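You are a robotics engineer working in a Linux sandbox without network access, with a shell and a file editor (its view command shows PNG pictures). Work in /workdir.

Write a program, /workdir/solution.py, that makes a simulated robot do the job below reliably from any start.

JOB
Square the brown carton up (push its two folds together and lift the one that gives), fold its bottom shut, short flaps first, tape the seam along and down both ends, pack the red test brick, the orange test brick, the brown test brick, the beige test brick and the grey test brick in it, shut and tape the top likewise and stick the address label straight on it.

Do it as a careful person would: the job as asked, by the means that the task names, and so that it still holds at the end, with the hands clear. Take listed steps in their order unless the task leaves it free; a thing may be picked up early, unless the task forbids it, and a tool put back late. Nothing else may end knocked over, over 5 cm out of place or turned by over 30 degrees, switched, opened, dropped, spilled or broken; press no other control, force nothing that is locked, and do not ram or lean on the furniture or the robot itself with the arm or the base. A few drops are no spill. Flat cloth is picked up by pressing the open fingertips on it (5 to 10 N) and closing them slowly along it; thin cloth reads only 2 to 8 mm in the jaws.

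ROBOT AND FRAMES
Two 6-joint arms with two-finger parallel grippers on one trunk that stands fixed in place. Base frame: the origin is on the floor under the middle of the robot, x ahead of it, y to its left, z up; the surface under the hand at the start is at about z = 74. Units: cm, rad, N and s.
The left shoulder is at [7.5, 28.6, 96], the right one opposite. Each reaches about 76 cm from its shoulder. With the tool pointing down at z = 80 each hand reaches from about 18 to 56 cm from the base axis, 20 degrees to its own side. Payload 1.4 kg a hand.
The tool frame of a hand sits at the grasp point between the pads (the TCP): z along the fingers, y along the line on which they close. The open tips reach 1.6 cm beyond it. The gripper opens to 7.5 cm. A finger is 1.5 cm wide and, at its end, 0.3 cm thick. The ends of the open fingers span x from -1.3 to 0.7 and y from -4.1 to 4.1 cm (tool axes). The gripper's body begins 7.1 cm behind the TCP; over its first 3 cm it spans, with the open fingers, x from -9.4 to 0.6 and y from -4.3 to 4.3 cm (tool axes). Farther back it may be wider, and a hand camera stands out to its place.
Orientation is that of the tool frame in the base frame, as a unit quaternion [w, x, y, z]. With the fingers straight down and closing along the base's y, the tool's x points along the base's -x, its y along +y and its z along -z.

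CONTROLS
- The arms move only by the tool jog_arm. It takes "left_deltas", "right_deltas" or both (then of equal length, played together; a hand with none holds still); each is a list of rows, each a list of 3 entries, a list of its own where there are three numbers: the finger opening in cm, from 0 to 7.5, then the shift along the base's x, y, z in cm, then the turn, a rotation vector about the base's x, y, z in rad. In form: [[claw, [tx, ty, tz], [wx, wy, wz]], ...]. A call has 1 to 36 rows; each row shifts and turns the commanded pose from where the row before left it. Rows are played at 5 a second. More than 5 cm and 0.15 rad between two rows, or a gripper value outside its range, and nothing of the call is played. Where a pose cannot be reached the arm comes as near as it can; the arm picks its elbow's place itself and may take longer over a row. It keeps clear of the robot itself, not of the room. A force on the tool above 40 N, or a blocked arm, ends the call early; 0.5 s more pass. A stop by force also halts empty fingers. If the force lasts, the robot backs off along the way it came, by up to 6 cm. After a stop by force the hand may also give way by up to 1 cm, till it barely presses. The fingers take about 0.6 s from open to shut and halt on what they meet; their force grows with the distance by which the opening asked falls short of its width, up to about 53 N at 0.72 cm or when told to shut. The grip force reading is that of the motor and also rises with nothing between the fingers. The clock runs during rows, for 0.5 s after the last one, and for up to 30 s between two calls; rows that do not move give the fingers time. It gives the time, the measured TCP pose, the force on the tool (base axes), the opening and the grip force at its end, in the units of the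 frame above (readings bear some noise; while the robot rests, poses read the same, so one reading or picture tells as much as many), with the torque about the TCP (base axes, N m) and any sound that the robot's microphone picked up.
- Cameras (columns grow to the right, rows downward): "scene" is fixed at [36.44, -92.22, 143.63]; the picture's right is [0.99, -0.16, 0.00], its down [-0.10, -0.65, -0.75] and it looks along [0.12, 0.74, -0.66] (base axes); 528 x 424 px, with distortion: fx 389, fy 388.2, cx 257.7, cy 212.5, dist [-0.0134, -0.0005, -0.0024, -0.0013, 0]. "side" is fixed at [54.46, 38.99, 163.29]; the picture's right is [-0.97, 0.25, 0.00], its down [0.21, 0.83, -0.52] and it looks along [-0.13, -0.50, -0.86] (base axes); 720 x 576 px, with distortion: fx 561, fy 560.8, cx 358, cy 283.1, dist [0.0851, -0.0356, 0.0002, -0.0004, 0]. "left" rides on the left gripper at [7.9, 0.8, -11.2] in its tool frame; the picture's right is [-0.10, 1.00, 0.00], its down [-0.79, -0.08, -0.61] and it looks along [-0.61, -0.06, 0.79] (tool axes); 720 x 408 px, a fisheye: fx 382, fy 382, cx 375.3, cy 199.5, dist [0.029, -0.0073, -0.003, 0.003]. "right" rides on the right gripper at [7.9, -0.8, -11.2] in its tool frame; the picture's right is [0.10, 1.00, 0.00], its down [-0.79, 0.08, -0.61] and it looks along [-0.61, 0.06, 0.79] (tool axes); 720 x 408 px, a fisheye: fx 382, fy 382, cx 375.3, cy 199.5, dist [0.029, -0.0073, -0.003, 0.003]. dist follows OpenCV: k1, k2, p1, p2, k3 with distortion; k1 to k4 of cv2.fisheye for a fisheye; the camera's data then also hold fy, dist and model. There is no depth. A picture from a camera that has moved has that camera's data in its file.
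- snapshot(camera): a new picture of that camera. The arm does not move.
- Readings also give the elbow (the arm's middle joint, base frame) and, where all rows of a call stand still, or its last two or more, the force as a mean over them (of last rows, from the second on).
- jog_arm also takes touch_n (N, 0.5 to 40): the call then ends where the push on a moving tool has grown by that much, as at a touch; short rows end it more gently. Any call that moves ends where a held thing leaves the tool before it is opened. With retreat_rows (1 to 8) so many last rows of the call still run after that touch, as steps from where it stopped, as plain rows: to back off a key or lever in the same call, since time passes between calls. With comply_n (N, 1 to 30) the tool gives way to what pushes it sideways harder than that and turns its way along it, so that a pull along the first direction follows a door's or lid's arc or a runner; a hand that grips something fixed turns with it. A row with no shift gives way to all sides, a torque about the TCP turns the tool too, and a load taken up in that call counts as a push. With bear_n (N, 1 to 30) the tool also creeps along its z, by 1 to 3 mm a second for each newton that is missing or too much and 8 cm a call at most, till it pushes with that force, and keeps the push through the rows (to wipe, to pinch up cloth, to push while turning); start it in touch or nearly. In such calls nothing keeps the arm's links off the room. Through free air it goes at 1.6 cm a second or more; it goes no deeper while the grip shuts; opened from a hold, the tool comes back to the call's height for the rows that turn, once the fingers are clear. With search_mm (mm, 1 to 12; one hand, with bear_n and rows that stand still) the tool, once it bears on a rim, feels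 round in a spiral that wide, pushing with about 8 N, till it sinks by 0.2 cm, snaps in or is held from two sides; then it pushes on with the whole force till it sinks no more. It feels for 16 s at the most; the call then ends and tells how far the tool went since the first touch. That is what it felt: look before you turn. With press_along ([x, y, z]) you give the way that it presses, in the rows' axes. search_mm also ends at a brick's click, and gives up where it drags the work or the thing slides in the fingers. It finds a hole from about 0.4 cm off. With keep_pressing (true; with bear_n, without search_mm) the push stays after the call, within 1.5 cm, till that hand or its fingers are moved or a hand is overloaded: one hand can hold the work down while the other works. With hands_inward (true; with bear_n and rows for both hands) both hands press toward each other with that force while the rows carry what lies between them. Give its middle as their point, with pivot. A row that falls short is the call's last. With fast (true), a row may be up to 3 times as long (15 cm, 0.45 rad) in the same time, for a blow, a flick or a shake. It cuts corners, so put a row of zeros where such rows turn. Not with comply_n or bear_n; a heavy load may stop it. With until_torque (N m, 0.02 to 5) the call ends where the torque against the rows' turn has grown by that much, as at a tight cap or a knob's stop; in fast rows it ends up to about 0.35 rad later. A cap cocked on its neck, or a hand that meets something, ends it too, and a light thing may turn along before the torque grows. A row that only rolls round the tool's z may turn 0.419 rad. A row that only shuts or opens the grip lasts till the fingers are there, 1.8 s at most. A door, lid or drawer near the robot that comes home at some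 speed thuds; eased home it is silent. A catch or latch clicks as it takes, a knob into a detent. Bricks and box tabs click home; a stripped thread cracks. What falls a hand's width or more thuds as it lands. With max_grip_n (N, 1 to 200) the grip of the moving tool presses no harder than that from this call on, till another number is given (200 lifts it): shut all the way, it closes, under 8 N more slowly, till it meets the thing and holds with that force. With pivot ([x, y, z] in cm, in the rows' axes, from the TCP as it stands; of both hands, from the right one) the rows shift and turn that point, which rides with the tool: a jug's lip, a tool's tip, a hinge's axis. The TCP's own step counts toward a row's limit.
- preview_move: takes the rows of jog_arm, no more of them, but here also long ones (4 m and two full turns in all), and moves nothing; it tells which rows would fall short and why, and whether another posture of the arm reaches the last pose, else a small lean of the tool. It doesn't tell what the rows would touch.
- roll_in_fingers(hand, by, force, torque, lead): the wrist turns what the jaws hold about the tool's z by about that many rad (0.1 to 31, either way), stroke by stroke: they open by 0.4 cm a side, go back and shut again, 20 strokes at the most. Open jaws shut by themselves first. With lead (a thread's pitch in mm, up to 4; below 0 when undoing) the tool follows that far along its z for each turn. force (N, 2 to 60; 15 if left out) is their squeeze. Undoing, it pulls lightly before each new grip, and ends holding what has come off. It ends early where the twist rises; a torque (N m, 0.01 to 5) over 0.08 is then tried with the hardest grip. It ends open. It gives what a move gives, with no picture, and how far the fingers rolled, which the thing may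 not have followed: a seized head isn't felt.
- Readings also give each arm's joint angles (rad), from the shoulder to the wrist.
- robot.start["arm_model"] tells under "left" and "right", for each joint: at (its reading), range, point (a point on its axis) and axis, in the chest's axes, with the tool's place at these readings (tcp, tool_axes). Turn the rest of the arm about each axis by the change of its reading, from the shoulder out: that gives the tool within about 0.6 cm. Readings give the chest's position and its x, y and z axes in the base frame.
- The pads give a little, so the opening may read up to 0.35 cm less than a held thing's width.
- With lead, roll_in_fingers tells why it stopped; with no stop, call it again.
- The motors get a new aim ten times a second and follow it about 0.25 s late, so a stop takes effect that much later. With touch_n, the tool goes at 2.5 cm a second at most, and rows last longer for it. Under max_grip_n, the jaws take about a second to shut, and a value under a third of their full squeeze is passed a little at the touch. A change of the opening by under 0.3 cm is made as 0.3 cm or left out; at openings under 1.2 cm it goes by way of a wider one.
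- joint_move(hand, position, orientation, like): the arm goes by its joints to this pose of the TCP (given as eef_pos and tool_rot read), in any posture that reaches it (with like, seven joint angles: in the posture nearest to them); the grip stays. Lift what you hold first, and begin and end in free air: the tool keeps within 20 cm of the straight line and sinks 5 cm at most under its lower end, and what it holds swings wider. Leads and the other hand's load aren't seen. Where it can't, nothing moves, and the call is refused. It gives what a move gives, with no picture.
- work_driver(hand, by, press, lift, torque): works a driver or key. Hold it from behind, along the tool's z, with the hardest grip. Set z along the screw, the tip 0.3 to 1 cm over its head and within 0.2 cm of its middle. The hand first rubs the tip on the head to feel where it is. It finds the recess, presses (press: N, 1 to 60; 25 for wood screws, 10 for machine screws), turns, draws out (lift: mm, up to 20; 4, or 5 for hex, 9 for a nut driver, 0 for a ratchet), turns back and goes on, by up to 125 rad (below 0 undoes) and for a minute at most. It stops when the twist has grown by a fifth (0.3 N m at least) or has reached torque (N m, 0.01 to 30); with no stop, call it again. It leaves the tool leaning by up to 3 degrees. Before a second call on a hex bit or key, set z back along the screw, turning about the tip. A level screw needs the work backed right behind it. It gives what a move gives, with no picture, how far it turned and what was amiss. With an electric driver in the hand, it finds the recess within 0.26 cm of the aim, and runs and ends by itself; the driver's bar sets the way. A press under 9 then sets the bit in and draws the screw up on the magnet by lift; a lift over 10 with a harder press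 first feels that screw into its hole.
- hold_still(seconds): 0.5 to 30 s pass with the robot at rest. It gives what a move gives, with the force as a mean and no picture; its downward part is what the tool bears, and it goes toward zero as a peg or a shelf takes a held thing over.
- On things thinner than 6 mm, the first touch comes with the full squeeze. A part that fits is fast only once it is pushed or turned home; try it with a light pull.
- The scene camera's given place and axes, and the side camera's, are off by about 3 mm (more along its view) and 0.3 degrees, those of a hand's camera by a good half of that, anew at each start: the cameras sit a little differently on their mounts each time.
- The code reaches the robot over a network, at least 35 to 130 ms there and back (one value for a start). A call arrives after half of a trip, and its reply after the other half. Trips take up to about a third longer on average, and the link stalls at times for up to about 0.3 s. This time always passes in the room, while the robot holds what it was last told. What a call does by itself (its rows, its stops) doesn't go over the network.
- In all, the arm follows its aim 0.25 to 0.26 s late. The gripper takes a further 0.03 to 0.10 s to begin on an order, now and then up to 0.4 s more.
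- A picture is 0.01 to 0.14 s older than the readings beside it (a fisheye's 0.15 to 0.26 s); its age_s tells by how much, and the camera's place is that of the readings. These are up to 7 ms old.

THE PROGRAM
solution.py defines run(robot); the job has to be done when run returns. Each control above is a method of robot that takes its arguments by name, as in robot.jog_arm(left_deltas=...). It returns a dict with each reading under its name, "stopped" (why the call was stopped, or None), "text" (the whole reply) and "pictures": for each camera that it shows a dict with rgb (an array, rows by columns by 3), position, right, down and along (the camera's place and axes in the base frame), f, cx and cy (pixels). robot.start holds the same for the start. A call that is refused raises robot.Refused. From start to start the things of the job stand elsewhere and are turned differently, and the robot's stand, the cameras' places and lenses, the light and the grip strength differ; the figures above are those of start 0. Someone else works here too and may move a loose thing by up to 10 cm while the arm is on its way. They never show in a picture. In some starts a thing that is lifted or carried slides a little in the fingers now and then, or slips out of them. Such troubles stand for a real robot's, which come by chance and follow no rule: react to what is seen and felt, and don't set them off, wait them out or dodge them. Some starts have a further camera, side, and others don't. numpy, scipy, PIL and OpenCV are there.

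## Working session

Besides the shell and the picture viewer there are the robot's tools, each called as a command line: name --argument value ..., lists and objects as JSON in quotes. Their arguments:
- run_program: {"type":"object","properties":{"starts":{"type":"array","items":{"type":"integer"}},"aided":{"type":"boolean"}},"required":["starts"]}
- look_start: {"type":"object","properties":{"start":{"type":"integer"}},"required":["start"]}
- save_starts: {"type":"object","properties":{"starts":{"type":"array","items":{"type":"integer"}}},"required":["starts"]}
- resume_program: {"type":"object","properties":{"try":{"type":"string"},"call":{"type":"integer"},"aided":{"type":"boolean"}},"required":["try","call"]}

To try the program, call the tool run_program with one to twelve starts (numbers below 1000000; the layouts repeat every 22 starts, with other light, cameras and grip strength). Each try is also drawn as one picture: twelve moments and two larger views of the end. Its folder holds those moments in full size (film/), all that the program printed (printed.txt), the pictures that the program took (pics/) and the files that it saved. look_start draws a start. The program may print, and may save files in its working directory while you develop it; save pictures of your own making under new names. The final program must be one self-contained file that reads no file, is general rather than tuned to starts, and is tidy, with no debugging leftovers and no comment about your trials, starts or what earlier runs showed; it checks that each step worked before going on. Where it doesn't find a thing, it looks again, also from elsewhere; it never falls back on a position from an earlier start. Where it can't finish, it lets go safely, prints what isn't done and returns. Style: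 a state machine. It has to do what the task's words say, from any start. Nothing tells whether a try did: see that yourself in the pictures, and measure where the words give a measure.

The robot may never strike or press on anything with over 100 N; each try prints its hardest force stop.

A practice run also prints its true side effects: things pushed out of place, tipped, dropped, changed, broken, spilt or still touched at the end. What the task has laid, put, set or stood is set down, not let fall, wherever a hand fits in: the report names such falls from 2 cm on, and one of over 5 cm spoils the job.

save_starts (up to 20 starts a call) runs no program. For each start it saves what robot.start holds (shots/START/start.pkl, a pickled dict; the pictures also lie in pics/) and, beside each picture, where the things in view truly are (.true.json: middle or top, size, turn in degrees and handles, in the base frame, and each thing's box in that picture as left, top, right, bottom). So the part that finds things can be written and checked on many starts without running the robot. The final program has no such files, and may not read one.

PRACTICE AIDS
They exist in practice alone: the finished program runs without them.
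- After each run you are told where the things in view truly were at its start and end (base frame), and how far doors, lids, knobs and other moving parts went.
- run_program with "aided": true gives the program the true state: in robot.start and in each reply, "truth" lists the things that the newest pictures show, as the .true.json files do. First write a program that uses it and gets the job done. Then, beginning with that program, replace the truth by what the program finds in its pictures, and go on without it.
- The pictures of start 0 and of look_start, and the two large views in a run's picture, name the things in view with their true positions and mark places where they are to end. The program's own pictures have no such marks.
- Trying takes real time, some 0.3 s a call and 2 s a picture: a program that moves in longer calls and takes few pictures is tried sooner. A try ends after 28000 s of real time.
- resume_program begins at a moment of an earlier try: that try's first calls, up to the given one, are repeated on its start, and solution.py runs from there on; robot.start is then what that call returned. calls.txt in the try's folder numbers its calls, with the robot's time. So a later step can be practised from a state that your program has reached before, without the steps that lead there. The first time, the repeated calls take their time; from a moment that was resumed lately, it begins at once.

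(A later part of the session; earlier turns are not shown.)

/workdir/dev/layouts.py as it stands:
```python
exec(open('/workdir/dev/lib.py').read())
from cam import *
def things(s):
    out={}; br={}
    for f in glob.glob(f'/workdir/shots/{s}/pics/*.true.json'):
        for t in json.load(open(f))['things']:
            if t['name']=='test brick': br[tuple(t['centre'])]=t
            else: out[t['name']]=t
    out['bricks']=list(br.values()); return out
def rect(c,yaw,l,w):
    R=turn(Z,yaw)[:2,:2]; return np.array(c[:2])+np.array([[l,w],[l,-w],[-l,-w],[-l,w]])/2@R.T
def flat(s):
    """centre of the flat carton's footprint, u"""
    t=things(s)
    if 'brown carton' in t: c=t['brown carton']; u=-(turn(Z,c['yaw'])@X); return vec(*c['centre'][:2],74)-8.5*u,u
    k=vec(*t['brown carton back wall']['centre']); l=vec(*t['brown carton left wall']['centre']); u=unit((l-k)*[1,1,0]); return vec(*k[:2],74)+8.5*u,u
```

View /workdir/tmp/s.png

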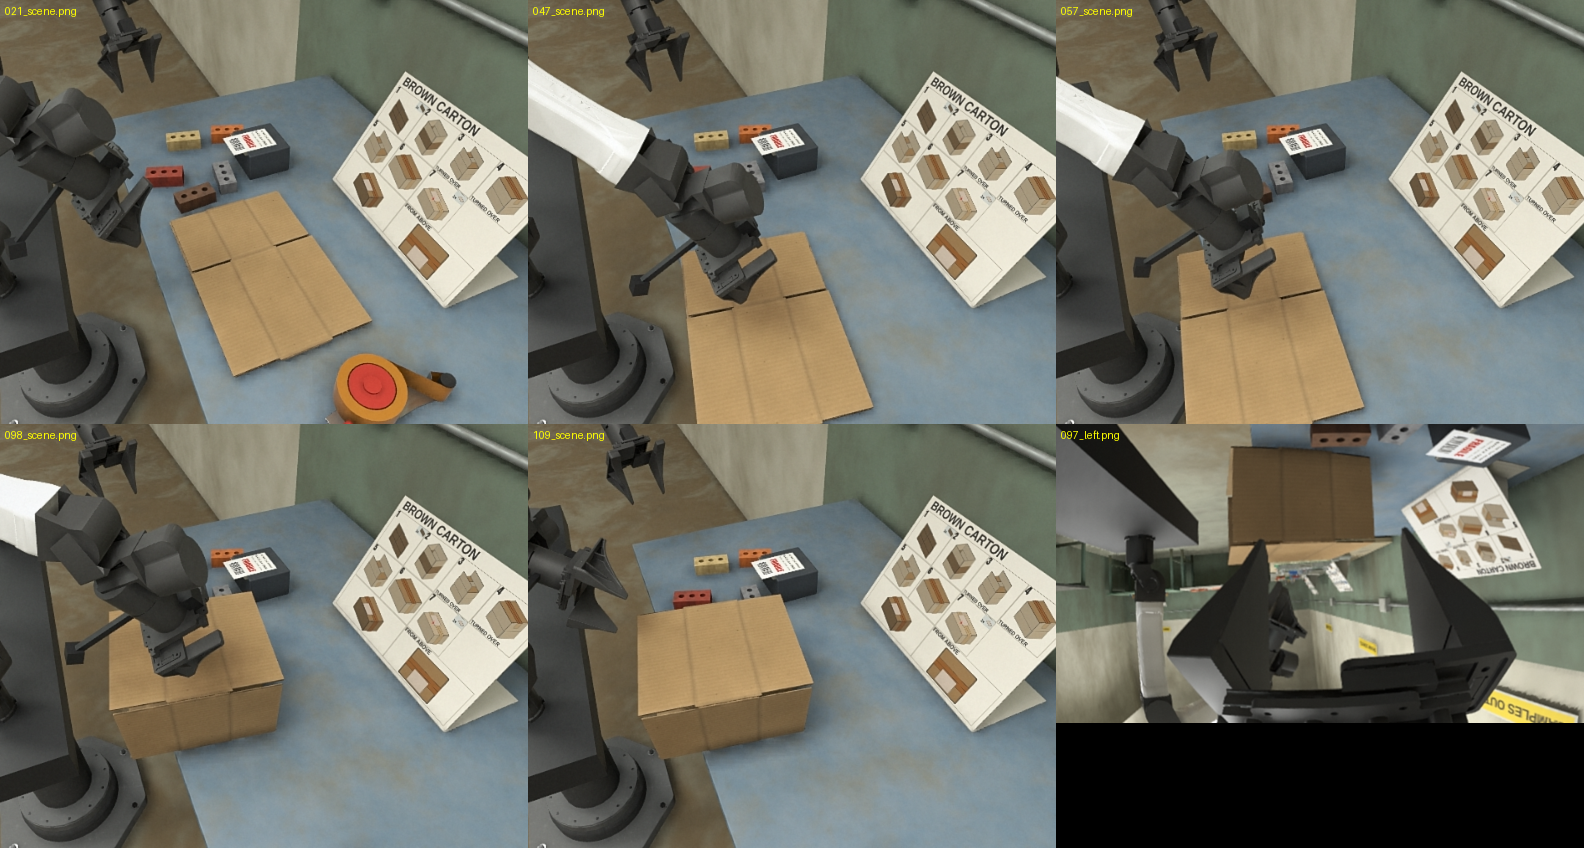

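```bash
cd /workdir && for f in runs/07[7-9]*/log.txt runs/08[0-3]*/log.txt; do echo "$f: $(grep -A9 '== slide_carton' $f | grep -E 'route|look' | sed 's/.*flat_shape//; s/TRUE//; s/;.*//' | cut -c1-70 | tr '\n' '|')"; grep -A3 '== stand_up' $f | grep -E 'way' | head -1 | cut -c1-200; grep "rest \[" $f | head -1 | cut -c1-80; done; cat src/b_rig.py
```

```text
runs/077_start264/log.txt:  True 75/77 [ 46.4 -29.2  28.6] moved [ 0.  -0.2  0.4]|    #34 route 1.5 to [ 42.   -30.    28.18] carton [46.6, -28.2, 74.2]| True 228/231 [ 43.  -30.3  28.8] moved [ 1.  -0.3  0.7]|   look [(42, 'left'), (43, 'right')] tube_shape True 150/152 [ 42.9 -|
   TRUE #70 way 1 0 -2 15 11 lw 80; carton [42.1, -27.0, 74.2] yaw -64.0 tilt 0
   TRUE #70 rest [ 41.8  -27.7   25.77  81.19] lw 80; carton [42.1, -27.0, 74.2]
runs/077_start265/log.txt:  True 75/77 [51.4 -7.5 -0.5] moved [ 0.2 -0.2 -0.1]|    #34 route 1.5 to [ 48.   -18.    -0.49] carton [52.0, -6.5, 74.2] | True 124/129 [ 48.8 -16.3  -0.3] moved [0.8 1.7 0.2]|   look [(43, 'left'), (44, 'right')] tube_shape True 151/154 [ 48.7 -|
   TRUE #69 way -1 -12 2 15 11 lw 82; carton [50.4, -10.9, 74.2] yaw -89.0 tilt 0
   TRUE #69 rest [ 49.55 -11.75   0.84  83.1 ] lw 82; carton [50.4, -10.9, 74.2]
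runs/077_start272/log.txt:  True 73/75 [ 47.6 -11.2  -0.2] moved [ 0.2 -0.3 -0.3]|    #35 route 1.5 to [ 48.   -20.     0.09] carton [47.0, -11.5, 74.2]| True 236/247 [ 48.2 -18.3  -0.3] moved [ 0.2  1.7 -0.4]|   look [(45, 'left'), (46, 'right')] tube_shape True 154/155 [ 48.4 -|
   TRUE #89 way -1 -12 2 15 10 lw 84; carton [49.0, -14.2, 74.2] yaw -92.0 tilt 0
   TRUE #89 rest [ 49.52 -13.41  -1.63  83.23] lw 84; carton [49.0, -14.2, 74.2]
runs/077_start280/log.txt:  True 72/73 [ 44.7 -23.6  13.5] moved [ 0.  -0.1  0.4]|    #35 route 1.5 to [ 42.   -32.    13.08] carton [45.1, -23.4, 74.2]| True 201/205 [ 42.5 -31.8  15.8] moved [0.5 0.2 2.7]|   look [(44, 'left'), (45, 'right')] tube_shape True 149/154 [ 42.1 -|
   TRUE #163 way 1 0 1 22 8 lw 85; carton [43.7, -27.6, 74.2] yaw -70.0 tilt 0
   TRUE #108 rest [ 43.54 -30.86  16.08   4.01] lw 4; carton [43.9, -30.7, 74.2]
runs/078_start4/log.txt: 
runs/079_start4/log.txt: 
runs/080_start266/log.txt:  True 75/76 [ 39.2 -18.3   3.5] moved [ 0.2 -0.3  0.2]|    #35 route 1.5 to [ 46.   -28.     3.29] carton [39.5, -18.5, 74.2]| True 198/199 [ 44.8 -26.7   7.5] moved [-1.2  1.3  4.3]|   look [(45, 'left'), (46, 'right')] tube_shape True 155/158 [ 45.1 -|
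   TRUE #91 way -1 -12 2 29 7 lw 80; carton [47.1, -24.5, 74.2] yaw -86.0 tilt 0
   TRUE #91 rest [ 46.78 -24.08   3.86  80.18] lw 80; carton [47.1, -24.5, 74.2]
runs/080_start276/log.txt:  True 74/76 [ 39.  -23.5   1.7] moved [ 0.3 -0.3  0.3]|    #35 route 1.5 to [ 44.   -30.     1.41] carton [38.6, -24.0, 74.2]| True 198/200 [ 43.6 -29.3   2.7] moved [-0.4  0.7  1.3]|   look [(44, 'left'), (45, 'right')] tube_shape True 154/155 [ 43.5 -|
   TRUE #89 way -1 -12 2 29 8 lw 83; carton [45.1, -26.5, 74.2] yaw -91.0 tilt 0
   TRUE #89 rest [ 45.19 -25.91  -1.    82.67] lw 83; carton [45.1, -26.5, 74.2]
runs/080_start279/log.txt:  True 74/75 [ 36.4 -17.9   5.3] moved [-0.  -0.2  0.2]|    #36 route 1.5 to [ 46.  -26.    5.1] carton [36.6, -17.4, 74.2] ya| True 195/198 [ 45.4 -24.9   6.5] moved [-0.6  1.1  1.4]|   look [(46, 'left'), (47, 'right')] tube_shape True 154/154 [ 45.3 -|
   TRUE #74 way -1 -12 2 22 9 lw 83; carton [46.2, -21.6, 74.2] yaw -88.0 tilt 0
   TRUE #74 rest [ 46.11 -21.85   1.85  82.87] lw 83; carton [46.2, -21.6, 74.2]
runs/080_start284/log.txt:  True 74/75 [39.5 -8.1 21.4] moved [ 0.3 -0.3  0.2]|    #35 route 1.5 to [ 46.   -14.    21.25] carton [38.9, -8.3, 74.2] | True 202/212 [ 45.6 -13.2  22.9] moved [-0.4  0.8  1.7]|   look [(44, 'left'), (45, 'right')] tube_shape True 155/156 [ 45.6 -|
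   TRUE #70 way 1 0 -2 29 9 lw 82; carton [44.4, -9.8, 74.2] yaw -67.0 tilt 0
   TRUE #70 rest [44.71 -9.33 22.8  81.64] lw 82; carton [44.4, -9.8, 74.2] yaw 
runs/081_start267/log.txt:  True 73/76 [ 51.  -18.9   4.6] moved [ 0.2 -0.2  0. ]|    #35 route 1.5 to [ 48.   -26.     4.58] carton [50.9, -19.1, 74.2]| True 201/204 [ 48.8 -26.1   4.9] moved [ 0.8 -0.1  0.3]|   look [(44, 'left'), (45, 'right')] tube_shape True 160/161 [ 48.8 -|
   TRUE #72 way -1 -12 -1 29 5 lw 82; carton [50.2, -22.8, 74.2] yaw -85.0 tilt 0
   TRUE #72 rest [ 50.19 -22.28   4.51  81.77] lw 82; carton [50.2, -22.8, 74.2]
runs/081_start271/log.txt:  True 74/74 [ 50.4 -10.8   5.4] moved [0.1 0.1 0.3]|    #34 route 1.5 to [ 50.   -20.     5.14] carton [50.1, -11.3, 74.2]| True 187/192 [ 49.8 -19.8   8.5] moved [-0.2  0.2  3.3]|   look [(42, 'left'), (43, 'right')] tube_shape True 154/154 [ 49.9 -|
   TRUE #70 way -1 -12 2 15 7 lw 83; carton [50.1, -15.8, 74.2] yaw -83.0 tilt 0
   TRUE #70 rest [ 50.43 -15.19   6.25  82.51] lw 83; carton [50.1, -15.8, 74.2]
runs/081_start273/log.txt:  True 73/77 [ 50.5 -13.6  -2.1] moved [ 0.1 -0.2  0.1]|    #38 route 1.5 to [ 48.   -22.    -2.16] carton [50.5, -13.4, 74.2]| True 202/208 [ 46.8 -20.8   5.5] moved [-1.2  1.2  7.7]|   look [(48, 'left'), (49, 'right')] tube_shape True 155/157 [ 47.  -|
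   TRUE #76 way -1 -12 2 15 9 lw 82; carton [48.4, -17.9, 74.2] yaw -85.0 tilt 0
   TRUE #76 rest [ 48.45 -17.88   4.86  82.31] lw 82; carton [48.4, -17.9, 74.2]
runs/081_start274/log.txt:  True 73/74 [ 51.1 -11.1   0.2] moved [ 0.  -0.1  0. ]|    #35 route 1.5 to [ 50.   -22.     0.17] carton [52.0, -11.5, 74.2]| True 206/213 [ 50.5 -21.3   1. ] moved [0.5 0.7 0.8]|   look [(44, 'left'), (45, 'right')] tube_shape True 155/158 [ 50.6 -|
   TRUE #70 way -1 -12 2 15 7 lw 82; carton [52.2, -17.9, 74.2] yaw -90.0 tilt 0
   TRUE #70 rest [ 51.45 -17.33   0.64  82.28] lw 82; carton [52.2, -17.9, 74.2]
runs/082_start281/log.txt:  True 74/76 [ 47.2 -13.7  19.6] moved [ 0.1 -0.2  0.2]|    #35 route 1.5 to [ 48.   -20.    19.36] carton [48.4, -13.6, 74.2]| True 190/190 [ 47.5 -19.8  19.2] moved [-0.5  0.2 -0.1]|   look [(44, 'left'), (45, 'right')] tube_shape True 153/155 [ 47.6 -|
   TRUE #72 way 1 0 1 29 12 lw 82; carton [49.4, -14.6, 74.2] yaw -71.0 tilt 0
   TRUE #72 rest [ 48.16 -14.52  19.69  82.5 ] lw 82; carton [49.4, -14.6, 74.2]
runs/082_start283/log.txt:  True 73/75 [ 51.9 -23.2  -4.4] moved [ 0.  -0.4  0.3]|    #35 route 1.5 to [ 44.   -30.    -4.67] carton [52.3, -23.2, 74.2]| True 206/210 [ 45.7 -28.4  -5.3] moved [ 1.7  1.6 -0.6]|   look [(44, 'left'), (45, 'right')] tube_shape True 153/154 [ 45.8 -|
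   TRUE #72 way -1 -12 2 15 10 lw 84; carton [47.4, -26.5, 74.2] yaw -99.0 tilt 0
   TRUE #72 rest [ 47.07 -25.85  -8.51  83.46] lw 84; carton [47.4, -26.5, 74.2]
runs/082_start287/log.txt:  True 72/75 [52.9 -5.4 -0.8] moved [ 0.2 -0.2 -0.1]|    #37 route 1.5 to [ 50.   -16.    -0.73] carton [52.0, -6.5, 74.2] | True 179/183 [ 50.4 -15.2  -1.3] moved [ 0.4  0.8 -0.6]|   look [(46, 'left'), (47, 'right')] tube_shape True 162/164 [ 50.4 -|
   TRUE #73 way -1 -12 2 15 6 lw 82; carton [51.4, -13.1, 74.2] yaw -90.0 tilt 0
   TRUE #73 rest [ 51.87 -11.98  -0.89  81.48] lw 82; carton [51.4, -13.1, 74.2]
runs/082_start302/log.txt:  True 72/77 [ 44.8 -24.8  13.3] moved [-0.  -0.2  0.2]|    #37 route 1.5 to [ 44.   -34.    13.14] carton [45.1, -23.4, 74.2]| True 143/147 [ 44.8 -34.1  14.6] moved [ 0.8 -0.1  1.4]|   look [(47, 'left'), (48, 'right')] tube_shape True 123/152 [ 44.4 -| True 72/74 [ 46.  -39.   25.6] moved [-0.2  0.1  0.8]|    #78 route 1.5 to [ 42.  -28.   24.8] carton [46.3, -37.4, 74.2] ya| True 203/209 [ 43.1 -29.   21.6] moved [ 1.1 -1.  -3.3]|   look [(88, 'left'), (89, 'right')] tube_shape True 144/147 [ 43.2 -| True 70/73 [ 41.8 -34.6  38.4] moved [-0.3  0.7  0.1]|    #132 route 1.5 to [ 42.   -20.    38.32] carton [42.1, -33.3, 74.2| True 165/178 [ 42.9 -21.7  26.5] moved [  0.9  -1.7 -11.8]| True 73/74 [ 42.9 -21.8  26.2] moved [ 0.  -0.1 -0.3]|    #141 route 1.5 to [ 42.   -28.    26.49] carton [43.1, -20.4, 74.2| True 170/172 [ 41.8 -28.3  27.6] moved [-0.2 -0.3  1.1]|
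   TRUE #179 rest [ 42.   -28.06  26.56   1.83] carton [42.2, -26.9, 74.2] yaw -
runs/083_start264/log.txt:  True 76/77 [ 46.  -29.6  28.3] moved [ 0.  -0.3  0.4]|    #34 route 1.5 to [ 42.   -30.    27.91] carton [46.6, -28.2, 74.2]| True 226/229 [ 41.7 -30.4  29.5] moved [-0.3 -0.4  1.6]|   look [(43, 'left'), (44, 'right')] tube_shape True 151/152 [ 41.6 -|
   TRUE #75 way 1 0 -2 22 10 lw 82
   TRUE #75 rest [ 40.58 -27.41  25.85  83.01] lw 82
runs/083_start266/log.txt:  True 73/75 [ 38.8 -18.6   3.6] moved [ 0.  -0.2  0.3]|    #34 route 1.5 to [ 46.   -28.     3.23] carton [39.5, -18.5, 74.2]| True 198/201 [ 45.9 -27.    5. ] moved [-0.1  1.   1.8]|   look [(43, 'left'), (44, 'right')] tube_shape True 155/155 [ 46.1 -|
   TRUE #72 way -1 -12 2 29 8 lw 81; carton [47.6, -22.6, 74.2] yaw -85.0 tilt 0
   TRUE #72 rest [ 47.01 -22.43   5.16  81.2 ] lw 81; carton [47.6, -22.6, 74.2]
runs/083_start280/log.txt:  True 72/74 [ 44.8 -23.6  13.2] moved [-0.  -0.2  0.3]|    #35 route 1.5 to [ 40.   -30.    12.95] carton [45.1, -23.4, 74.2]| True 197/202 [ 40.6 -30.1  17.5] moved [ 0.6 -0.1  4.5]|   look [(43, 'left'), (44, 'right')] tube_shape True 154/155 [ 40.5 -|
   TRUE #74 way 1 0 1 29 8 lw 83; carton [41.1, -26.8, 74.2] yaw -75.0 tilt 0
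   TRUE #74 rest [ 40.75 -26.76  14.9   82.95] lw 83; carton [41.1, -26.8, 74.2]
runs/083_start302/log.txt:  True 73/76 [ 44.4 -25.1  13.2] moved [-0.1 -0.3  0.2]|    #37 route 1.5 to [ 42. -32.  13.] carton [45.1, -23.4, 74.2] yaw -| True 133/138 [ 42.8 -32.   13.9] moved [ 0.8 -0.   0.9]|   look [(47, 'left'), (48, 'right')] tube_shape True 157/158 [ 43.  -|
   TRUE #78 way 1 0 1 29 8 lw 83; carton [43.5, -27.8, 74.2] yaw -77.0 tilt 0
   TRUE #78 rest [ 42.98 -29.14  11.91  85.08] lw 83; carton [43.5, -27.8, 74.2]


class Setback(Exception):
    """A step did not work out; the state named, or else the same one, is to be tried next.

    A state that only looks or tidies up leads back to the one that failed, or to the one named as then."""

    def __init__(self, reason, state=None, then=None):
        super().__init__(reason)
        self.state, self.then = state, then


class Rig:
    """Both arms: keeps track of the poses aimed at and plays paths as rows, with the joints' friction made up for."""

    FRICTION = vec(0.27, 0.9, 0.35, 0.57, 0.47, 0.42)  # degrees by which each joint trails its command
    SAG = vec(0, 0.15, -0.8, 0, 0, 0)

    def __init__(self, robot):
        self.robot = robot
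        self.last = robot.start
        self.aim = {h: self.pose(h) for h in HANDS}
        self.sent = {h: self.reading(h) for h in HANDS}
        self.drag = {h: np.zeros(6) for h in HANDS}
        self.claw = {h: OPEN for h in HANDS}
        self.heard, self.stops = Counter(), 0

    def reading(self, hand):
        w, x, y, z = self.last[hand + "_tool_rot"]
        return Pose(self.last[hand + "_eef_pos"], Rotation.from_quat([x, y, z, w]).as_matrix())

    def joints(self, hand):
        return np.degrees(np.delete(self.last[hand + "_joint angles"], 2))

    def pose(self, hand):
        return ARMS[hand].chain(self.joints(hand) + ARMS[hand].offsets)[0]

    def calibrate(self, hand, error):
        arm = ARMS[hand]
        motors = arm.solve(self.aim[hand])[0] - arm.offsets
        arm.calibrate(error)
        self.aim[hand] = arm.chain(motors + arm.offsets)[0]

    def width(self, hand):
        return self.last[hand + "_grip_width"]

    def commands(self, hand, poses):
        """What to command for these poses: each joint leads by its friction, in the way that it goes."""
        arm, out = ARMS[hand], []
        low, high = (arm.LIMITS + arm.RESERVE / 2).T
        before = arm.solve(self.aim[hand])[0]
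        for pose in poses:
            q = arm.solve(pose)[0]
            self.drag[hand] = np.clip(self.drag[hand] + np.clip(3 * (q - before), -0.7, 0.7), -1, 1)
            motors = q - arm.offsets + self.drag[hand] * self.FRICTION + self.SAG
            out.append(NOMINAL[hand].chain(np.clip(motors, low, high))[0])
            before = q
        return out

    def even(self, paths):
        """The same paths, of one length and with every step that is too long for a row split up."""
        out, before = {h: [] for h in paths}, dict(self.aim)
        for k in range(max(map(len, paths.values()))):
            step = {h: path[min(k, len(path) - 1)] for h, path in paths.items()}
            gaps = [before[h].gap(pose) for h, (pose, _) in step.items()]
            n = max(1, *(math.ceil(max(d / 3.6, a / 6.5)) for d, a in gaps))
            for h, (pose, claw) in step.items():
                out[h] += [(before[h].towards(pose, (i + 1) / n), claw) for i in range(n)]
                before[h] = pose
        return out

    def jog(self, paths):
        """One call with these rows. Gives the number of rows that were played."""
        sent = {h: self.commands(h, [pose for pose, _ in path]) for h, path in paths.items()}
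        rows = {h + "_deltas": [[float(claw), (b.p - a.p).tolist(), rotvec(b.R @ a.R.T).tolist()]
                                for a, b, (_, claw) in zip([self.sent[h]] + sent[h], sent[h], path)] for h, path in paths.items()}
        try:
            self.last = self.robot.jog_arm(**rows)
        except self.robot.Refused as refusal:
            raise Setback(f"a move was refused: {refusal}") from refusal
        self.heard.update(re.findall(r"\w+", self.last.get("heard") or ""))
        ended = re.search(r"(?:out of reach.*?|stopped in )row (\d+)", self.last["text"])
        played = min(int(ended[1]) if ended else np.inf, *map(len, paths.values()))
        for hand, path in paths.items():
            (self.aim[hand], self.claw[hand]), self.sent[hand] = path[played - 1], sent[hand][played - 1]
        return played

    def play(self, paths):
        """Plays, for each hand named, a list of (pose, opening), one a row. Tells whether all rows ran.

        It goes on after a row that falls just short, and, a little wider, after open fingers have lost touch with something.
        Any stop takes the push off both hands; that of a hand which was not at fault is built up again."""
        paths, ran = self.even({h: [(ARMS[h].nearest(pose), claw) for pose, claw in path] for h, path in paths.items()}), True
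        for _ in range(12):
            count, idle = max(map(len, paths.values())), {h: self.reading(h) for h in HANDS if h not in paths}
            played = self.jog({h: path[:math.ceil(count / math.ceil(count / 36))] for h, path in paths.items()})
            text, paths = self.last["text"], {h: path[played:] for h, path in paths.items()}
            short = re.search(r"\(row \d+: (.*?); short by ([\d.]+) cm", text)
            if self.last["stopped"]:
                parted = [h for h in HANDS if f"({h} hand): the held thing left" in text and self.claw[h] > 0]
                going = [h for h in HANDS if parted or (ran and h not in paths and f"({h} hand)" not in text)]
                paths, ran = {h: [(self.aim[h], self.claw[h]), *paths.get(h, [])] for h in going}, ran and bool(parted)
                for h in parted:
                    paths[h] = [(pose, max(claw, min(self.claw[h] + 0.35, OPEN)) if claw else 0) for pose, claw in paths[h]]
                self.aim, self.sent = {h: self.pose(h) for h in HANDS}, {h: idle.get(h) or self.reading(h) for h in HANDS}
                self.stops += 1
                if not paths:
                    return False
                paths = self.even(paths)
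            elif "out of reach" in text and (not short or "meet" in short[1] or float(short[2]) > 1):
                return False
            elif played == count:
                return ran
        return False

    def move(self, speed=3.0, spin=6.0, rest=1, claws=None, **goals):
        """Takes the hands named through their poses in straight lines, in step with each other."""
        goals = {h: [g] if isinstance(g, Pose) else list(g) for h, g in goals.items()}
        claws = {**self.claw, **(claws or {})}
        paths = {h: [] for h in goals}
        here = dict(self.aim)
        for k in range(max(len(g) for g in goals.values())):
            there = {h: g[min(k, len(g) - 1)] for h, g in goals.items()}
            gaps = [here[h].gap(there[h]) for h in goals]
            n = max(1, *(math.ceil(max(d / speed, a / spin) - 1e-6) for d, a in gaps))
            for h in goals:
                paths[h] += [(here[h].towards(there[h], (i + 1) / n), claws[h]) for i in range(n)]
            here = there
        return self.play({h: path + [path[-1]] * rest for h, path in paths.items()})

    def grip(self, hand, claw, rows=3):
        return self.play({hand: [(self.aim[hand], claw)] * rows})

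    def wait(self, seconds):
        self.last = self.robot.hold_still(seconds=seconds)

    def glide(self, claws=None, **goals):
        """Takes the hands named through their poses with every joint turning evenly."""
        claws, paths = {**self.claw, **(claws or {})}, {}
        for hand, goal in goals.items():
            stops = [self.aim[hand], *([goal] if isinstance(goal, Pose) else goal)]
            poses = [pose for a, b in zip(stops, stops[1:]) for pose in ARMS[hand].swing(a, b)]
            paths[hand] = [(pose, claws[hand]) for pose in poses + poses[-1:]]
        return self.play(paths)

    def catch_up(self, hand, aim):
        """In free air, takes the standing command to be the one for this aim."""
        self.aim[hand] = aim
        self.sent[hand] = self.commands(hand, [aim])[0]

    def unwind(self, hand):
        """Lifts an arm a little, by its joints, and turns those that have been pushed to their ends back into range."""
        joints = np.clip(self.joints(hand) - (0, 4, 0, 0, 0, 0), *(Arm.LIMITS + (8, -8)).T)
        goal = NOMINAL[hand].chain(joints)[0]
        with suppress(self.robot.Refused):
            self.last = self.robot.joint_move(hand=hand, position=goal.p.tolist(), like=np.insert(np.radians(joints), 2, 0).tolist(),
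                                              orientation=np.roll(Rotation.from_matrix(goal.R).as_quat(), 1).tolist())
        self.aim[hand], self.sent[hand] = self.pose(hand), self.reading(hand)

    def settle(self, within=0.35, **expected):
        """In free air, corrects the command till the tools are read where they are expected."""
        expected = {hand: ARMS[hand].nearest(pose) for hand, pose in expected.items()}
        for _ in range(2):
            goals = {}
            for hand, pose in expected.items():
                distance, angle = self.pose(hand).gap(pose)
                if distance > within or angle > 2:
                    goals[hand] = self.aim[hand]
                    self.catch_up(hand, self.pose(hand) * pose.inv() * self.aim[hand])
            if not goals:
                break
            self.move(**goals, speed=1.5)
```

```bash
cd /workdir && grep -n "def lay_over" -A42 src/j_pack.py; grep -n "def refind" -B1 -A48 src/d_eyes.py; grep -n "def tube_shape" -A14 src/c_shapes.py;  grep -n "def lying_shape" -A8 src/c_shapes.py; grep -n "def carton(" -A28 src/c_shapes.py; grep -n "class Thing" -A30 src/*.py
```

```text
34:    def lay_over(self):
35-        """The fingertips squeeze the end walls near an upper corner; lifted there, the carton swings on to its side."""
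36-        rig, y = self.rig, self.work_place[1]
37-        self.check_place()
38-        self.squeeze_ends(lambda *push: at_end_walls(self.box * Pose((-6.5, 0, -5)), (-115, 20), (20, 22), *push), 9)
39-        lifted = (at_end_walls(level((38.5, y - 2, TABLE + 15), 8), (-100, 18), (35, 26)),
40-                  at_end_walls(level((40, y - 2, TABLE + 22), 6), (-90, 18), (34, 35)))
41-        rig.move(**in_step(*lifted), speed=1, spin=3, rest=2)
42-        self.note("lifted", ["scene"])
43-        end = partial(at_end_walls, level((46, y - 1, TABLE + WIDTH - 2.4), 6), (-90, 18), (40, 28))
44-        rig.move(**in_step(at_end_walls(level((43.5, y - 1.5, TABLE + 21.5), 6), (-90, 18), (34, 35)), end()), speed=0.7, spin=3, rest=2)
45-        self.note("lowered", ["scene"])
46-        rig.move(**in_step(end(0), end(0, 3)), speed=1, spin=3, rest=2)
47-        self.carton = Thing(lying_shape, (46, y - 1, 6, 90), (1,))
48-        self.travel("left", VIEW_CARTON["left"], OPEN)
49-        if not self.look(self.carton, "left", "scene", count=60):
50-            raise Setback("the carton does not lie on its side", "seek_carton")
51-
52-    def stand_upright(self):
53-        self.tip_up(WALL / 2 + BOARD, 5)
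54-        self.carton, self.upright = standing(True, self.work_place, SPREAD), True
55-        self.inspect()
56-
57-    def comfort(self, hand, pose, blocks):
58-        """1 where a hand has reach and room to spare for a brick, and below 0 where it has not enough."""
59-        margin = ARMS[hand].margin(pose, pose.shifted(HOVER * Z))
60-        if margin < 4:
61-            return margin / 8 - 1
62-        balls = arm_balls(hand, pose, 6.5)
63-        return min(margin / 8, ease(hand, pose) / 8, clearance(balls, blocks) / 1.2, clearance(balls[balls[:, 3] > 0.7], ROOM) / 1.2, 1)
64-
65-    def choose(self, place, blocks, ways):
66-        """Of the ways to take a brick (cost, hand, grip's numbers, ...), the best one and its merit."""
67-        best = (-np.inf, None)
68-        for cost, hand, grip, *rest in sorted(ways, key=lambda way: way[0]):
69-            if 1 - cost <= best[0]:
70-                break
71-            merit = self.comfort(hand, brick_at(place) * brick_grip(*grip), blocks) - cost
72-            best = max(best, (merit, (hand, grip, *rest)), key=lambda way: way[0])
73-        return best
74-
75-    def packing_grips(self):
76-        """The ways in which the right hand can take a brick so that it goes into a row that is not yet full."""
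291-
292:    def refind(self, thing, shots, count, others=(), wide=12, unfold=True):
293-        """Fits a thing to new pictures, near where it was or else farther off. Tells whether it was found."""
294-        before, fits = thing.numbers.copy(), []
295-        for reach, spin, step in ((1.5, 6, 0.75), (wide, 5 * wide, 1.0)):
296-            thing.numbers, thing.expected = before.copy(), before.copy()
297-            self.best([thing], shots, reach, spin, step, others, unfold)
298-            if thing.sure(count, 0.75):
299-                return True
300-            if thing.sure(count):
301-                fits.append((thing.matched, thing.numbers))
302-        thing.numbers = max(fits, key=lambda fit: fit[0])[1] if fits else before
303-        return bool(fits)
304-
305-    def align(self, shot, things):
306-        """Finds where a hand's camera, not yet calibrated, stood towards things whose places are known."""
307-        parts = [part for thing in things for part in thing.parts()]
308-        along = np.arange(-6, 6.1, 0.75)
309-        shifts = np.array([(x, y, 0) for x in along for y in along])
310-        start, best = shot.place(self.errors[shot.name], np.zeros(6)), (-np.inf,)
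311-        centre = np.r_[(start.p + start.R[:, 2] * 25)[:2], TABLE]
312-        for angle, rise in itertools.product((-5, 0, 5), (-2, 0, 2)):
313-            shot.pose = start.turned(turn(Z, angle), centre).shifted(rise * Z)
314-            scores = shot.agreement(shot.probes(parts, 0.8), shifts)
315-            if scores.max() > best[0]:
316-                best = (scores.max(), shot.pose.shifted(-shifts[scores.argmax()]))
317-        change = start.inv() * best[1]
318-        shot.wobble = np.r_[change.p, np.degrees(rotvec(change.R))]
319-        self.fit(things, [shot], (2.0, 1.5, 1.2, 0.8), loose=25, moving=False)
320-
321-    def calibrate(self, things, shots):
322-        """Works out the errors of the cameras and arms from pictures of things that the fixed cameras have found."""
323-        for shot in shots:
324-            if shot.name in HANDS:
325-                self.align(shot, things)
326-        self.fit(things, shots, (1.0, 0.6, 0.4), loose=25)
327-        good = [shot for shot in shots if shot.name not in HANDS or shot.sure(60, 0.6)]
328-        self.fit(things, good, (0.5, 0.5), calibrate=tuple(self.errors))
329-        for shot in shots:
330-            shot.wobble[:] = 0
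331-        self.fit(things, shots, (1.0, 0.6, 0.4, 0.3), calibrate=tuple(self.errors))
332-        for hand in HANDS:
333-            self.rig.calibrate(hand, self.errors[hand][6:])
334-        for shot in shots:
335-            shot.mask_arms()
336-        return all(sum(shot.name == hand and shot.sure(60, 0.65) for shot in shots) >= 3 for hand in HANDS)
140:def tube_shape(numbers):
141-    """The carton lying with both ends open; the fourth number is the angle between its walls."""
142-    return carton(on_table(numbers) * LYING, SPREAD, SPREAD, numbers[3])
143-
144-
145-def rim(taped, numbers):
146-    """The frame of the standing carton, which rests on its taped bottom or else on the edges of its open flaps."""
147-    return on_table(numbers, WALL + (BOARD if taped else FLAP))
148-
149-
150-def standing_shape(taped, numbers):
151-    """After the place and the angle between the walls come the angles of the upper flaps."""
152-    return carton(rim(taped, numbers) * Pose((0, 8.5 * math.cos(math.radians(numbers[3])), 0)), numbers[4:], SHUT if taped else SPREAD, numbers[3])
153-
154-
87:def carton(pose, upper, lower, angle=90):
88-    """The carton's panels; its flaps' angles go far, left, near, right, and angle is that between its walls."""
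89-    across = 17 * (turn(Z, angle) @ -Y)
90-    near_left, near_right = vec(-8.5, 12, 0), vec(-8.5, -12, 0)
91-    corners = (near_right + across, near_left + across, near_left, near_right)
92-    parts = []
93-    for i in range(4):
94-        a, b = corners[i], corners[(i + 1) % 4]
95-        out = unit(np.cross(b - a, Z))
96-        wall = pose * Pose((a + b) / 2 + BOARD / 2 * out, frame(Z, out))
97-        sunk = BOARD * (i % 2)
98-        parts += [(wall, WALLS[i % 2]), (wall * Pose(-sunk * Z, turn(Y, -upper[i])), FLAPS[i % 2]),
99-                  (wall * Pose((sunk - WALL) * Z, turn(Y, 180 + lower[i])), FLAPS[i % 2])]
100-    return parts
101-
102-
103-LYING = Pose((-WALL / 2, 0, WIDTH / 2), turn(Y, -90))  # the carton's frame above the middle of the wall it lies on
104-
105-BRICK = vec(9.0, 4.2, 3.2)
106-BRICK_COLOURS = ("red", "orange", "brown", "beige", "grey")
107-BRICK_BODIES = {c: slab(*np.outer(BRICK, (-0.5, 0.5)), c, 0.6) for c in BRICK_COLOURS}
108-BRICK_HOLES = [disc(x, 0, 0.7, (1.58, 1.62), "hole", 10) for x in (-2.6, 0, 2.6)]
109-STANCES = {"flat": np.eye(3), "on its side": turn(X, 90), "on end": turn(Y, 90)}
110-
111-
112-def brick(pose, colour):
113-    return [(pose, part) for part in (BRICK_BODIES[colour], *BRICK_HOLES)]
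114-
115-
src/d_eyes.py:12:class Thing(Fitted):
src/d_eyes.py-13-    """Something in the pictures: shape(numbers) lists its prisms with their poses, and x, y and yaw come first."""
src/d_eyes.py-14-
src/d_eyes.py-15-    def __init__(self, shape, numbers, spread=(), hinges=()):
src/d_eyes.py-16-        self.shape, self.numbers = shape, np.array(numbers, float)
src/d_eyes.py-17-        self.hinges = hinges  # which of the numbers are angles of folds, to be found anywhere between open and shut
src/d_eyes.py-18-        self.spread = np.r_[np.tile((10, 10, 30), len(numbers) > len(spread)), spread]
src/d_eyes.py-19-        self.expected = self.numbers.copy()
src/d_eyes.py-20-
src/d_eyes.py-21-    def parts(self):
src/d_eyes.py-22-        return self.shape(self.numbers)
src/d_eyes.py-23-
src/d_eyes.py-24-
src/d_eyes.py-25-class Shot(Fitted):
src/d_eyes.py-26-    """A picture in terms of brightness and colour ratios, with the camera that took it and what the arms hide."""
src/d_eyes.py-27-
src/d_eyes.py-28-    def __init__(self, name, picture, rig):
src/d_eyes.py-29-        self.name, self.picture = name, picture
src/d_eyes.py-30-        self.given = Pose(picture["position"], np.column_stack([picture[k] for k in ("right", "down", "along")]))
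src/d_eyes.py-31-        self.joints = {h: rig.joints(h) for h in HANDS}
src/d_eyes.py-32-        self.widths = {h: rig.width(h) for h in HANDS}
src/d_eyes.py-33-        self.wobble = np.zeros(6)
src/d_eyes.py-34-        logs = np.log(cv2.GaussianBlur(np.float32(picture["rgb"]), (0, 0), 0.7) + 8)
src/d_eyes.py-35-        self.features = np.dstack([logs.mean(2), logs[..., 0] - logs[..., 1], logs[..., 1] - logs[..., 2]])
src/d_eyes.py-36-        self.pose = self.free = None
src/d_eyes.py-37-        self.maps = {}
src/d_eyes.py-38-
src/d_eyes.py-39-    def place(self, error, wobble):
src/d_eyes.py-40-        """Where the camera truly was, given its calibration and this picture's own small error."""
src/d_eyes.py-41-        pose = self.given
src/d_eyes.py-42-        if self.name in HANDS:
```

```bash
cd /workdir && for f in runs/077*/log.txt runs/08[0-2]*/log.txt; do echo "$f"; grep -E "right over|left over|inspected|== (short|long)_flaps" $f | sed -n 1,7p | grep -E "over|inspected" | cut -c1-110 | tail -3; done; sed -n 1,60p dev/vis.py
```

```text
runs/077_start264/log.txt
   TRUE #134 left over lbf 151; lw 88; rbf 92; carton [33.8, -28.6, 87.6] yaw -66.0 tilt 90
   TRUE #142 inspected lbf 91; lw 88; rbf 92; carton [33.9, -28.6, 87.6] yaw -66.0 tilt 90; pe gun [41.2, -62.
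   TRUE #178 inspected kbf 42; fbf 53; lbf 91; lw 88; rbf 92; carton [36.5, -30.0, 87.6] yaw -59.0 tilt 90; pe
runs/077_start265/log.txt
   TRUE #117 left over lbf 151; lw 88; carton [37.0, -28.4, 87.6] yaw -65.0 tilt 90
   TRUE #125 inspected lbf 91; lw 88; rbf 98; carton [37.0, -28.5, 87.6] yaw -65.0 tilt 90; pe gun [42.0, -62.
   TRUE #163 inspected kbf 42; fbf 53; lbf 91; lw 88; rbf 98; carton [37.2, -30.2, 87.6] yaw -57.0 tilt 90; pe
runs/077_start272/log.txt
   TRUE #137 left over lbf 150; lw 88; carton [33.9, -30.3, 87.6] yaw -58.0 tilt 90
   TRUE #145 inspected lbf 91; lw 88; rbf 90; carton [34.0, -30.3, 87.6] yaw -58.0 tilt 90; pe gun [40.2, -63.
   TRUE #190 inspected kbf 41; fbf 53; lbf 90; lw 88; rbf 90; carton [35.5, -31.1, 87.6] yaw -56.0 tilt 90; pe
runs/077_start280/log.txt
   TRUE #220 left over lbf 152; lw 88; rbf 91; carton [36.8, -28.6, 88.8] yaw -56.0 tilt 90
   TRUE #228 inspected lbf 92; lw 88; rbf 91; carton [36.9, -28.5, 87.6] yaw -56.0 tilt 90; pe gun [40.8, -62.
   TRUE #335 inspected kbf 90; fbf 90; lbf 92; lw 88; rbf 91; carton [36.5, -31.0, 87.6] yaw -57.0 tilt 90; pe
runs/080_start266/log.txt
   TRUE #170 left over lbf 151; lw 88; carton [35.6, -30.2, 87.6] yaw -65.0 tilt 90
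   TRUE #178 inspected lbf 91; lw 88; rbf 95; carton [35.7, -30.2, 87.6] yaw -65.0 tilt 90; pe gun [40.4, -63.
   TRUE #214 inspected kbf 42; fbf 53; lbf 91; lw 88; rbf 95; carton [36.3, -31.5, 87.6] yaw -58.0 tilt 90; pe
runs/080_start276/log.txt
   TRUE #156 left over lbf 151; lw 88; rbf 87; carton [34.5, -31.1, 87.6] yaw -67.0 tilt 90
   TRUE #164 inspected lbf 91; lw 88; rbf 87; carton [34.5, -31.2, 87.6] yaw -67.0 tilt 90; pe gun [40.1, -63.
   TRUE #184 inspected lbf 91; lw 88; rbf 87; carton [36.2, -32.1, 87.6] yaw -55.0 tilt 90; pe gun [40.1, -63.
runs/080_start279/log.txt
   TRUE #153 left over lbf 150; lw 88; rbf 94; carton [33.9, -29.5, 87.6] yaw -66.0 tilt 90
   TRUE #161 inspected lbf 91; lw 88; rbf 94; carton [34.0, -29.5, 87.6] yaw -66.0 tilt 90; pe gun [41.3, -62.
   TRUE #198 inspected kbf 42; fbf 53; lbf 91; lw 88; rbf 93; carton [36.2, -30.6, 87.6] yaw -57.0 tilt 90; pe
runs/080_start284/log.txt
   TRUE #136 inspected lbf 94; lw 88; rbf 93; carton [33.5, -30.6, 87.6] yaw -65.0 tilt 90; pe gun [40.5, -62.
   TRUE #173 inspected kbf 43; fbf 53; lbf 94; lw 88; rbf 93; carton [36.2, -31.1, 87.6] yaw -58.0 tilt 90; pe
   TRUE #256 inspected kbf 90; fbf 90; lbf 94; lw 88; rbf 93; carton [35.9, -31.4, 87.6] yaw -58.0 tilt 90; pe
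runs/081_start267/log.txt
   TRUE #138 left over lbf 153; lw 88; rbf 90; carton [35.6, -29.9, 88.5] yaw -55.0 tilt 89
   TRUE #146 inspected lbf 92; lw 88; rbf 90; carton [35.7, -29.4, 87.6] yaw -57.0 tilt 90; pe gun [40.6, -63.
   TRUE #249 inspected kbf 90; fbf 90; lbf 92; lw 88; rbf 90; carton [37.3, -33.6, 87.6] yaw -69.0 tilt 90; pe
runs/081_start271/log.txt
   TRUE #116 left over lbf 151; lw 88; carton [35.6, -30.1, 87.6] yaw -55.0 tilt 90
   TRUE #124 inspected lbf 91; lw 88; rbf 94; carton [35.7, -30.1, 87.6] yaw -55.0 tilt 90; pe gun [37.8, -68.
   TRUE #227 inspected kbf 90; fbf 90; lbf 91; lw 88; rbf 94; carton [34.4, -31.0, 87.6] yaw -55.0 tilt 90; pe
runs/081_start273/log.txt
   TRUE #124 left over lbf 154; lw 88; rbf 82; carton [36.3, -30.6, 89.3] yaw -55.0 tilt 90
   TRUE #132 inspected lbf 101; lw 88; rbf 82; carton [36.0, -30.4, 87.6] yaw -58.0 tilt 90
   TRUE #239 inspected kbf 90; fbf 90; lbf 93; lw 88; rbf 90; carton [37.4, -30.6, 87.6] yaw -55.0 tilt 90
runs/081_start274/log.txt
   TRUE #127 left over lbf 152; lw 88; carton [33.9, -29.9, 88.1] yaw -64.0 tilt 89
   TRUE #135 inspected lbf 92; lw 88; rbf 96; carton [34.5, -29.8, 87.6] yaw -63.0 tilt 90
   TRUE #171 inspected kbf 42; fbf 53; lbf 92; lw 88; rbf 96; carton [36.5, -31.5, 87.6] yaw -57.0 tilt 90
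runs/082_start281/log.txt
   TRUE #127 left over lbf 156; lw 88; carton [34.5, -31.4, 88.2] yaw -61.0 tilt 89
   TRUE #135 inspected lbf 94; lw 88; rbf 93; carton [35.3, -31.2, 87.6] yaw -58.0 tilt 90; pe gun [39.0, -67.
   TRUE #169 inspected kbf 42; fbf 53; lbf 94; lw 88; rbf 93; carton [37.4, -30.8, 87.6] yaw -56.0 tilt 90; pe
runs/082_start283/log.txt
   TRUE #135 left over ktf 3; lbf 157; lw 88; carton [34.3, -30.1, 88.6] yaw -65.0 tilt 89
   TRUE #143 inspected lbf 95; lw 88; rbf 86; carton [34.7, -30.1, 87.6] yaw -64.0 tilt 90; pe gun [40.5, -63.
   TRUE #179 inspected kbf 42; fbf 53; lbf 95; lw 88; rbf 89; carton [36.3, -30.7, 87.6] yaw -58.0 tilt 90; pe
runs/082_start287/log.txt
   TRUE #124 right over lbf 88; lw 88; rbf 155; carton [34.2, -33.2, 87.6] yaw -64.0 tilt 90
   TRUE #129 left over lbf 154; lw 88; carton [32.9, -32.0, 87.9] yaw -66.0 tilt 89
   TRUE #137 inspected lbf 93; lw 88; rbf 94; carton [33.2, -31.7, 87.6] yaw -67.0 tilt 90; pe gun [40.5, -63.
runs/082_start302/log.txt
exec(open('/workdir/dev/layouts.py').read()); exec(open('/workdir/dev/dry.py').read().split('\n',1)[1])
import time
class FakeRig:
    def __init__(s,q,w): s.q,s.w=q,w
    def joints(s,h): return np.array(s.q[h],float)
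    def width(s,h): return s.w[h]
    def pose(s,h): return ARMS[h].chain(s.joints(h)+ARMS[h].offsets)[0]
class FakeRobot:
    start={'pictures':{'scene':0,'side':0,'left':0,'right':0}}
def picture(path):
    d=json.load(open(path[:-4]+'.json')); d['rgb']=cv2.imread(path)[...,::-1].copy(); return d
def start_eyes(s):
    st=pickle.load(open(f'/workdir/shots/{s}/start.pkl','rb')); rig=FakeRig({h:np.degrees(np.delete(st[h+'_joint angles'],2)) for h in HANDS},{h:7.5 for h in HANDS})
    for a in ARMS.values(): a.calibrate(np.zeros(9))
    e=Eyes(FakeRobot,rig); return e,{n:e.develop(n,st['pictures'][n]) for n in st['pictures']}
def overlay(shot,things,zoom=1,box=None,mask=True):
    im=shot.picture['rgb'][...,::-1].copy()
    if mask: im[shot.free<.5]=im[shot.free<.5]//2+np.uint8([60,0,60])
    x0,y0=0,0
    if box: x0,y0,x1,y1=box; im=im[y0:y1,x0:x1]
    im=cv2.resize(im,None,fx=zoom,fy=zoom,interpolation=cv2.INTER_CUBIC)
    allp=[t.parts() if hasattr(t,'parts') else t for t in things if t is not None]
    for i,parts in enumerate(allp):
        f=shot.edges(parts,[p for k,v in enumerate(allp) if k!=i for p in v],.3)
        if f is None: continue
        owner,local,n,off,w=f; P=np.array([parts[o][0](l) for o,l in zip(owner,local)]); u=shot.project(P)
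        for a,o,ww,sc in zip(u,off,w,shot.scale(P)):
            good=ww>.3 and abs(o)<2.2*math.hypot(.6,.1*sc)
            cv2.circle(im,(int((a[0]-x0+.5)*zoom),int((a[1]-y0+.5)*zoom)),1,(0,255,0) if good else (0,0,255),-1)
    return im
def sheet(ims,cols,path='/workdir/tmp/s.png'):
    h=max(i.shape[0] for i in ims); w=max(i.shape[1] for i in ims); ims=[cv2.copyMakeBorder(i,0,h-i.shape[0],0,w-i.shape[1],0) for i in ims]
    while len(ims)%cols: ims.append(np.zeros_like(ims[0]))
    cv2.imwrite(path,np.vstack([np.hstack(ims[i:i+cols]) for i in range(0,len(ims),cols)]))
def true_gun_numbers(t): return vec(*(vec(*t['handles'][0][:2])+turn(Z,t['yaw'])[:2,:2]@(12.95,2.6)),t['yaw'])
def true_flat(s):
    m,u=flat(s); c=m+8.5*u; return vec(c[0],c[1],math.degrees(math.atan2(u[1],u[0]))-90)
def true_things(s,e,shots):
    """Things at their true places; brick colours from the pictures."""
    tr=things(s); out=[Thing(flat_shape,true_flat(s))]
    for t in tr['bricks']:
        c=max(BRICK_COLOURS,key=lambda c:sum(sh.agreement(sh.probes(brick_shape(c,(*t['centre'][:2],t['yaw']))[:1],.8),np.zeros((1,3)))[0] for sh in shots))
        out.append(Thing(partial(brick_shape,c),(*t['centre'][:2],t['yaw'])))
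    return out
def load_survey(s,run=52):
    data=pickle.load(open(glob.glob(f'/workdir/runs/{run:03d}_start{s}/survey.pkl')[0],'rb'))
    for a in ARMS.values(): a.calibrate(np.zeros(9))
    rig=FakeRig(None,None); rig.calibrate=lambda h,e: ARMS[h].calibrate(e)
    e=Eyes(FakeRobot,rig); shots=[]; truth={}
    for name,p,q,w,t in data:
        p['rgb']=cv2.imdecode(p['png'],1); rig.q,rig.w=q,w; shots.append(e.develop(name,p))
        for x in (t['things'] if isinstance(t,dict) else t or []): truth[(x['name'],tuple(x.get('centre',())))]=x
    return e,shots,list(truth.values())
def true_survey(s):
    e,shots,tr=load_survey(s); e.errors,wb=pickle.load(open(f'/workdir/tmp/tcal{s}.pkl','rb'))
    for h in HANDS: ARMS[h].calibrate(e.errors[h][6:])
    for x,w in zip(shots,wb): x.wobble=w.copy(); x.pose=x.place(e.errors[x.name],x.wobble); x.mask_arms()
    return e,shots,tr
def layout(s):
    t=things(s); l=t['address label']; f=true_flat(s)
```

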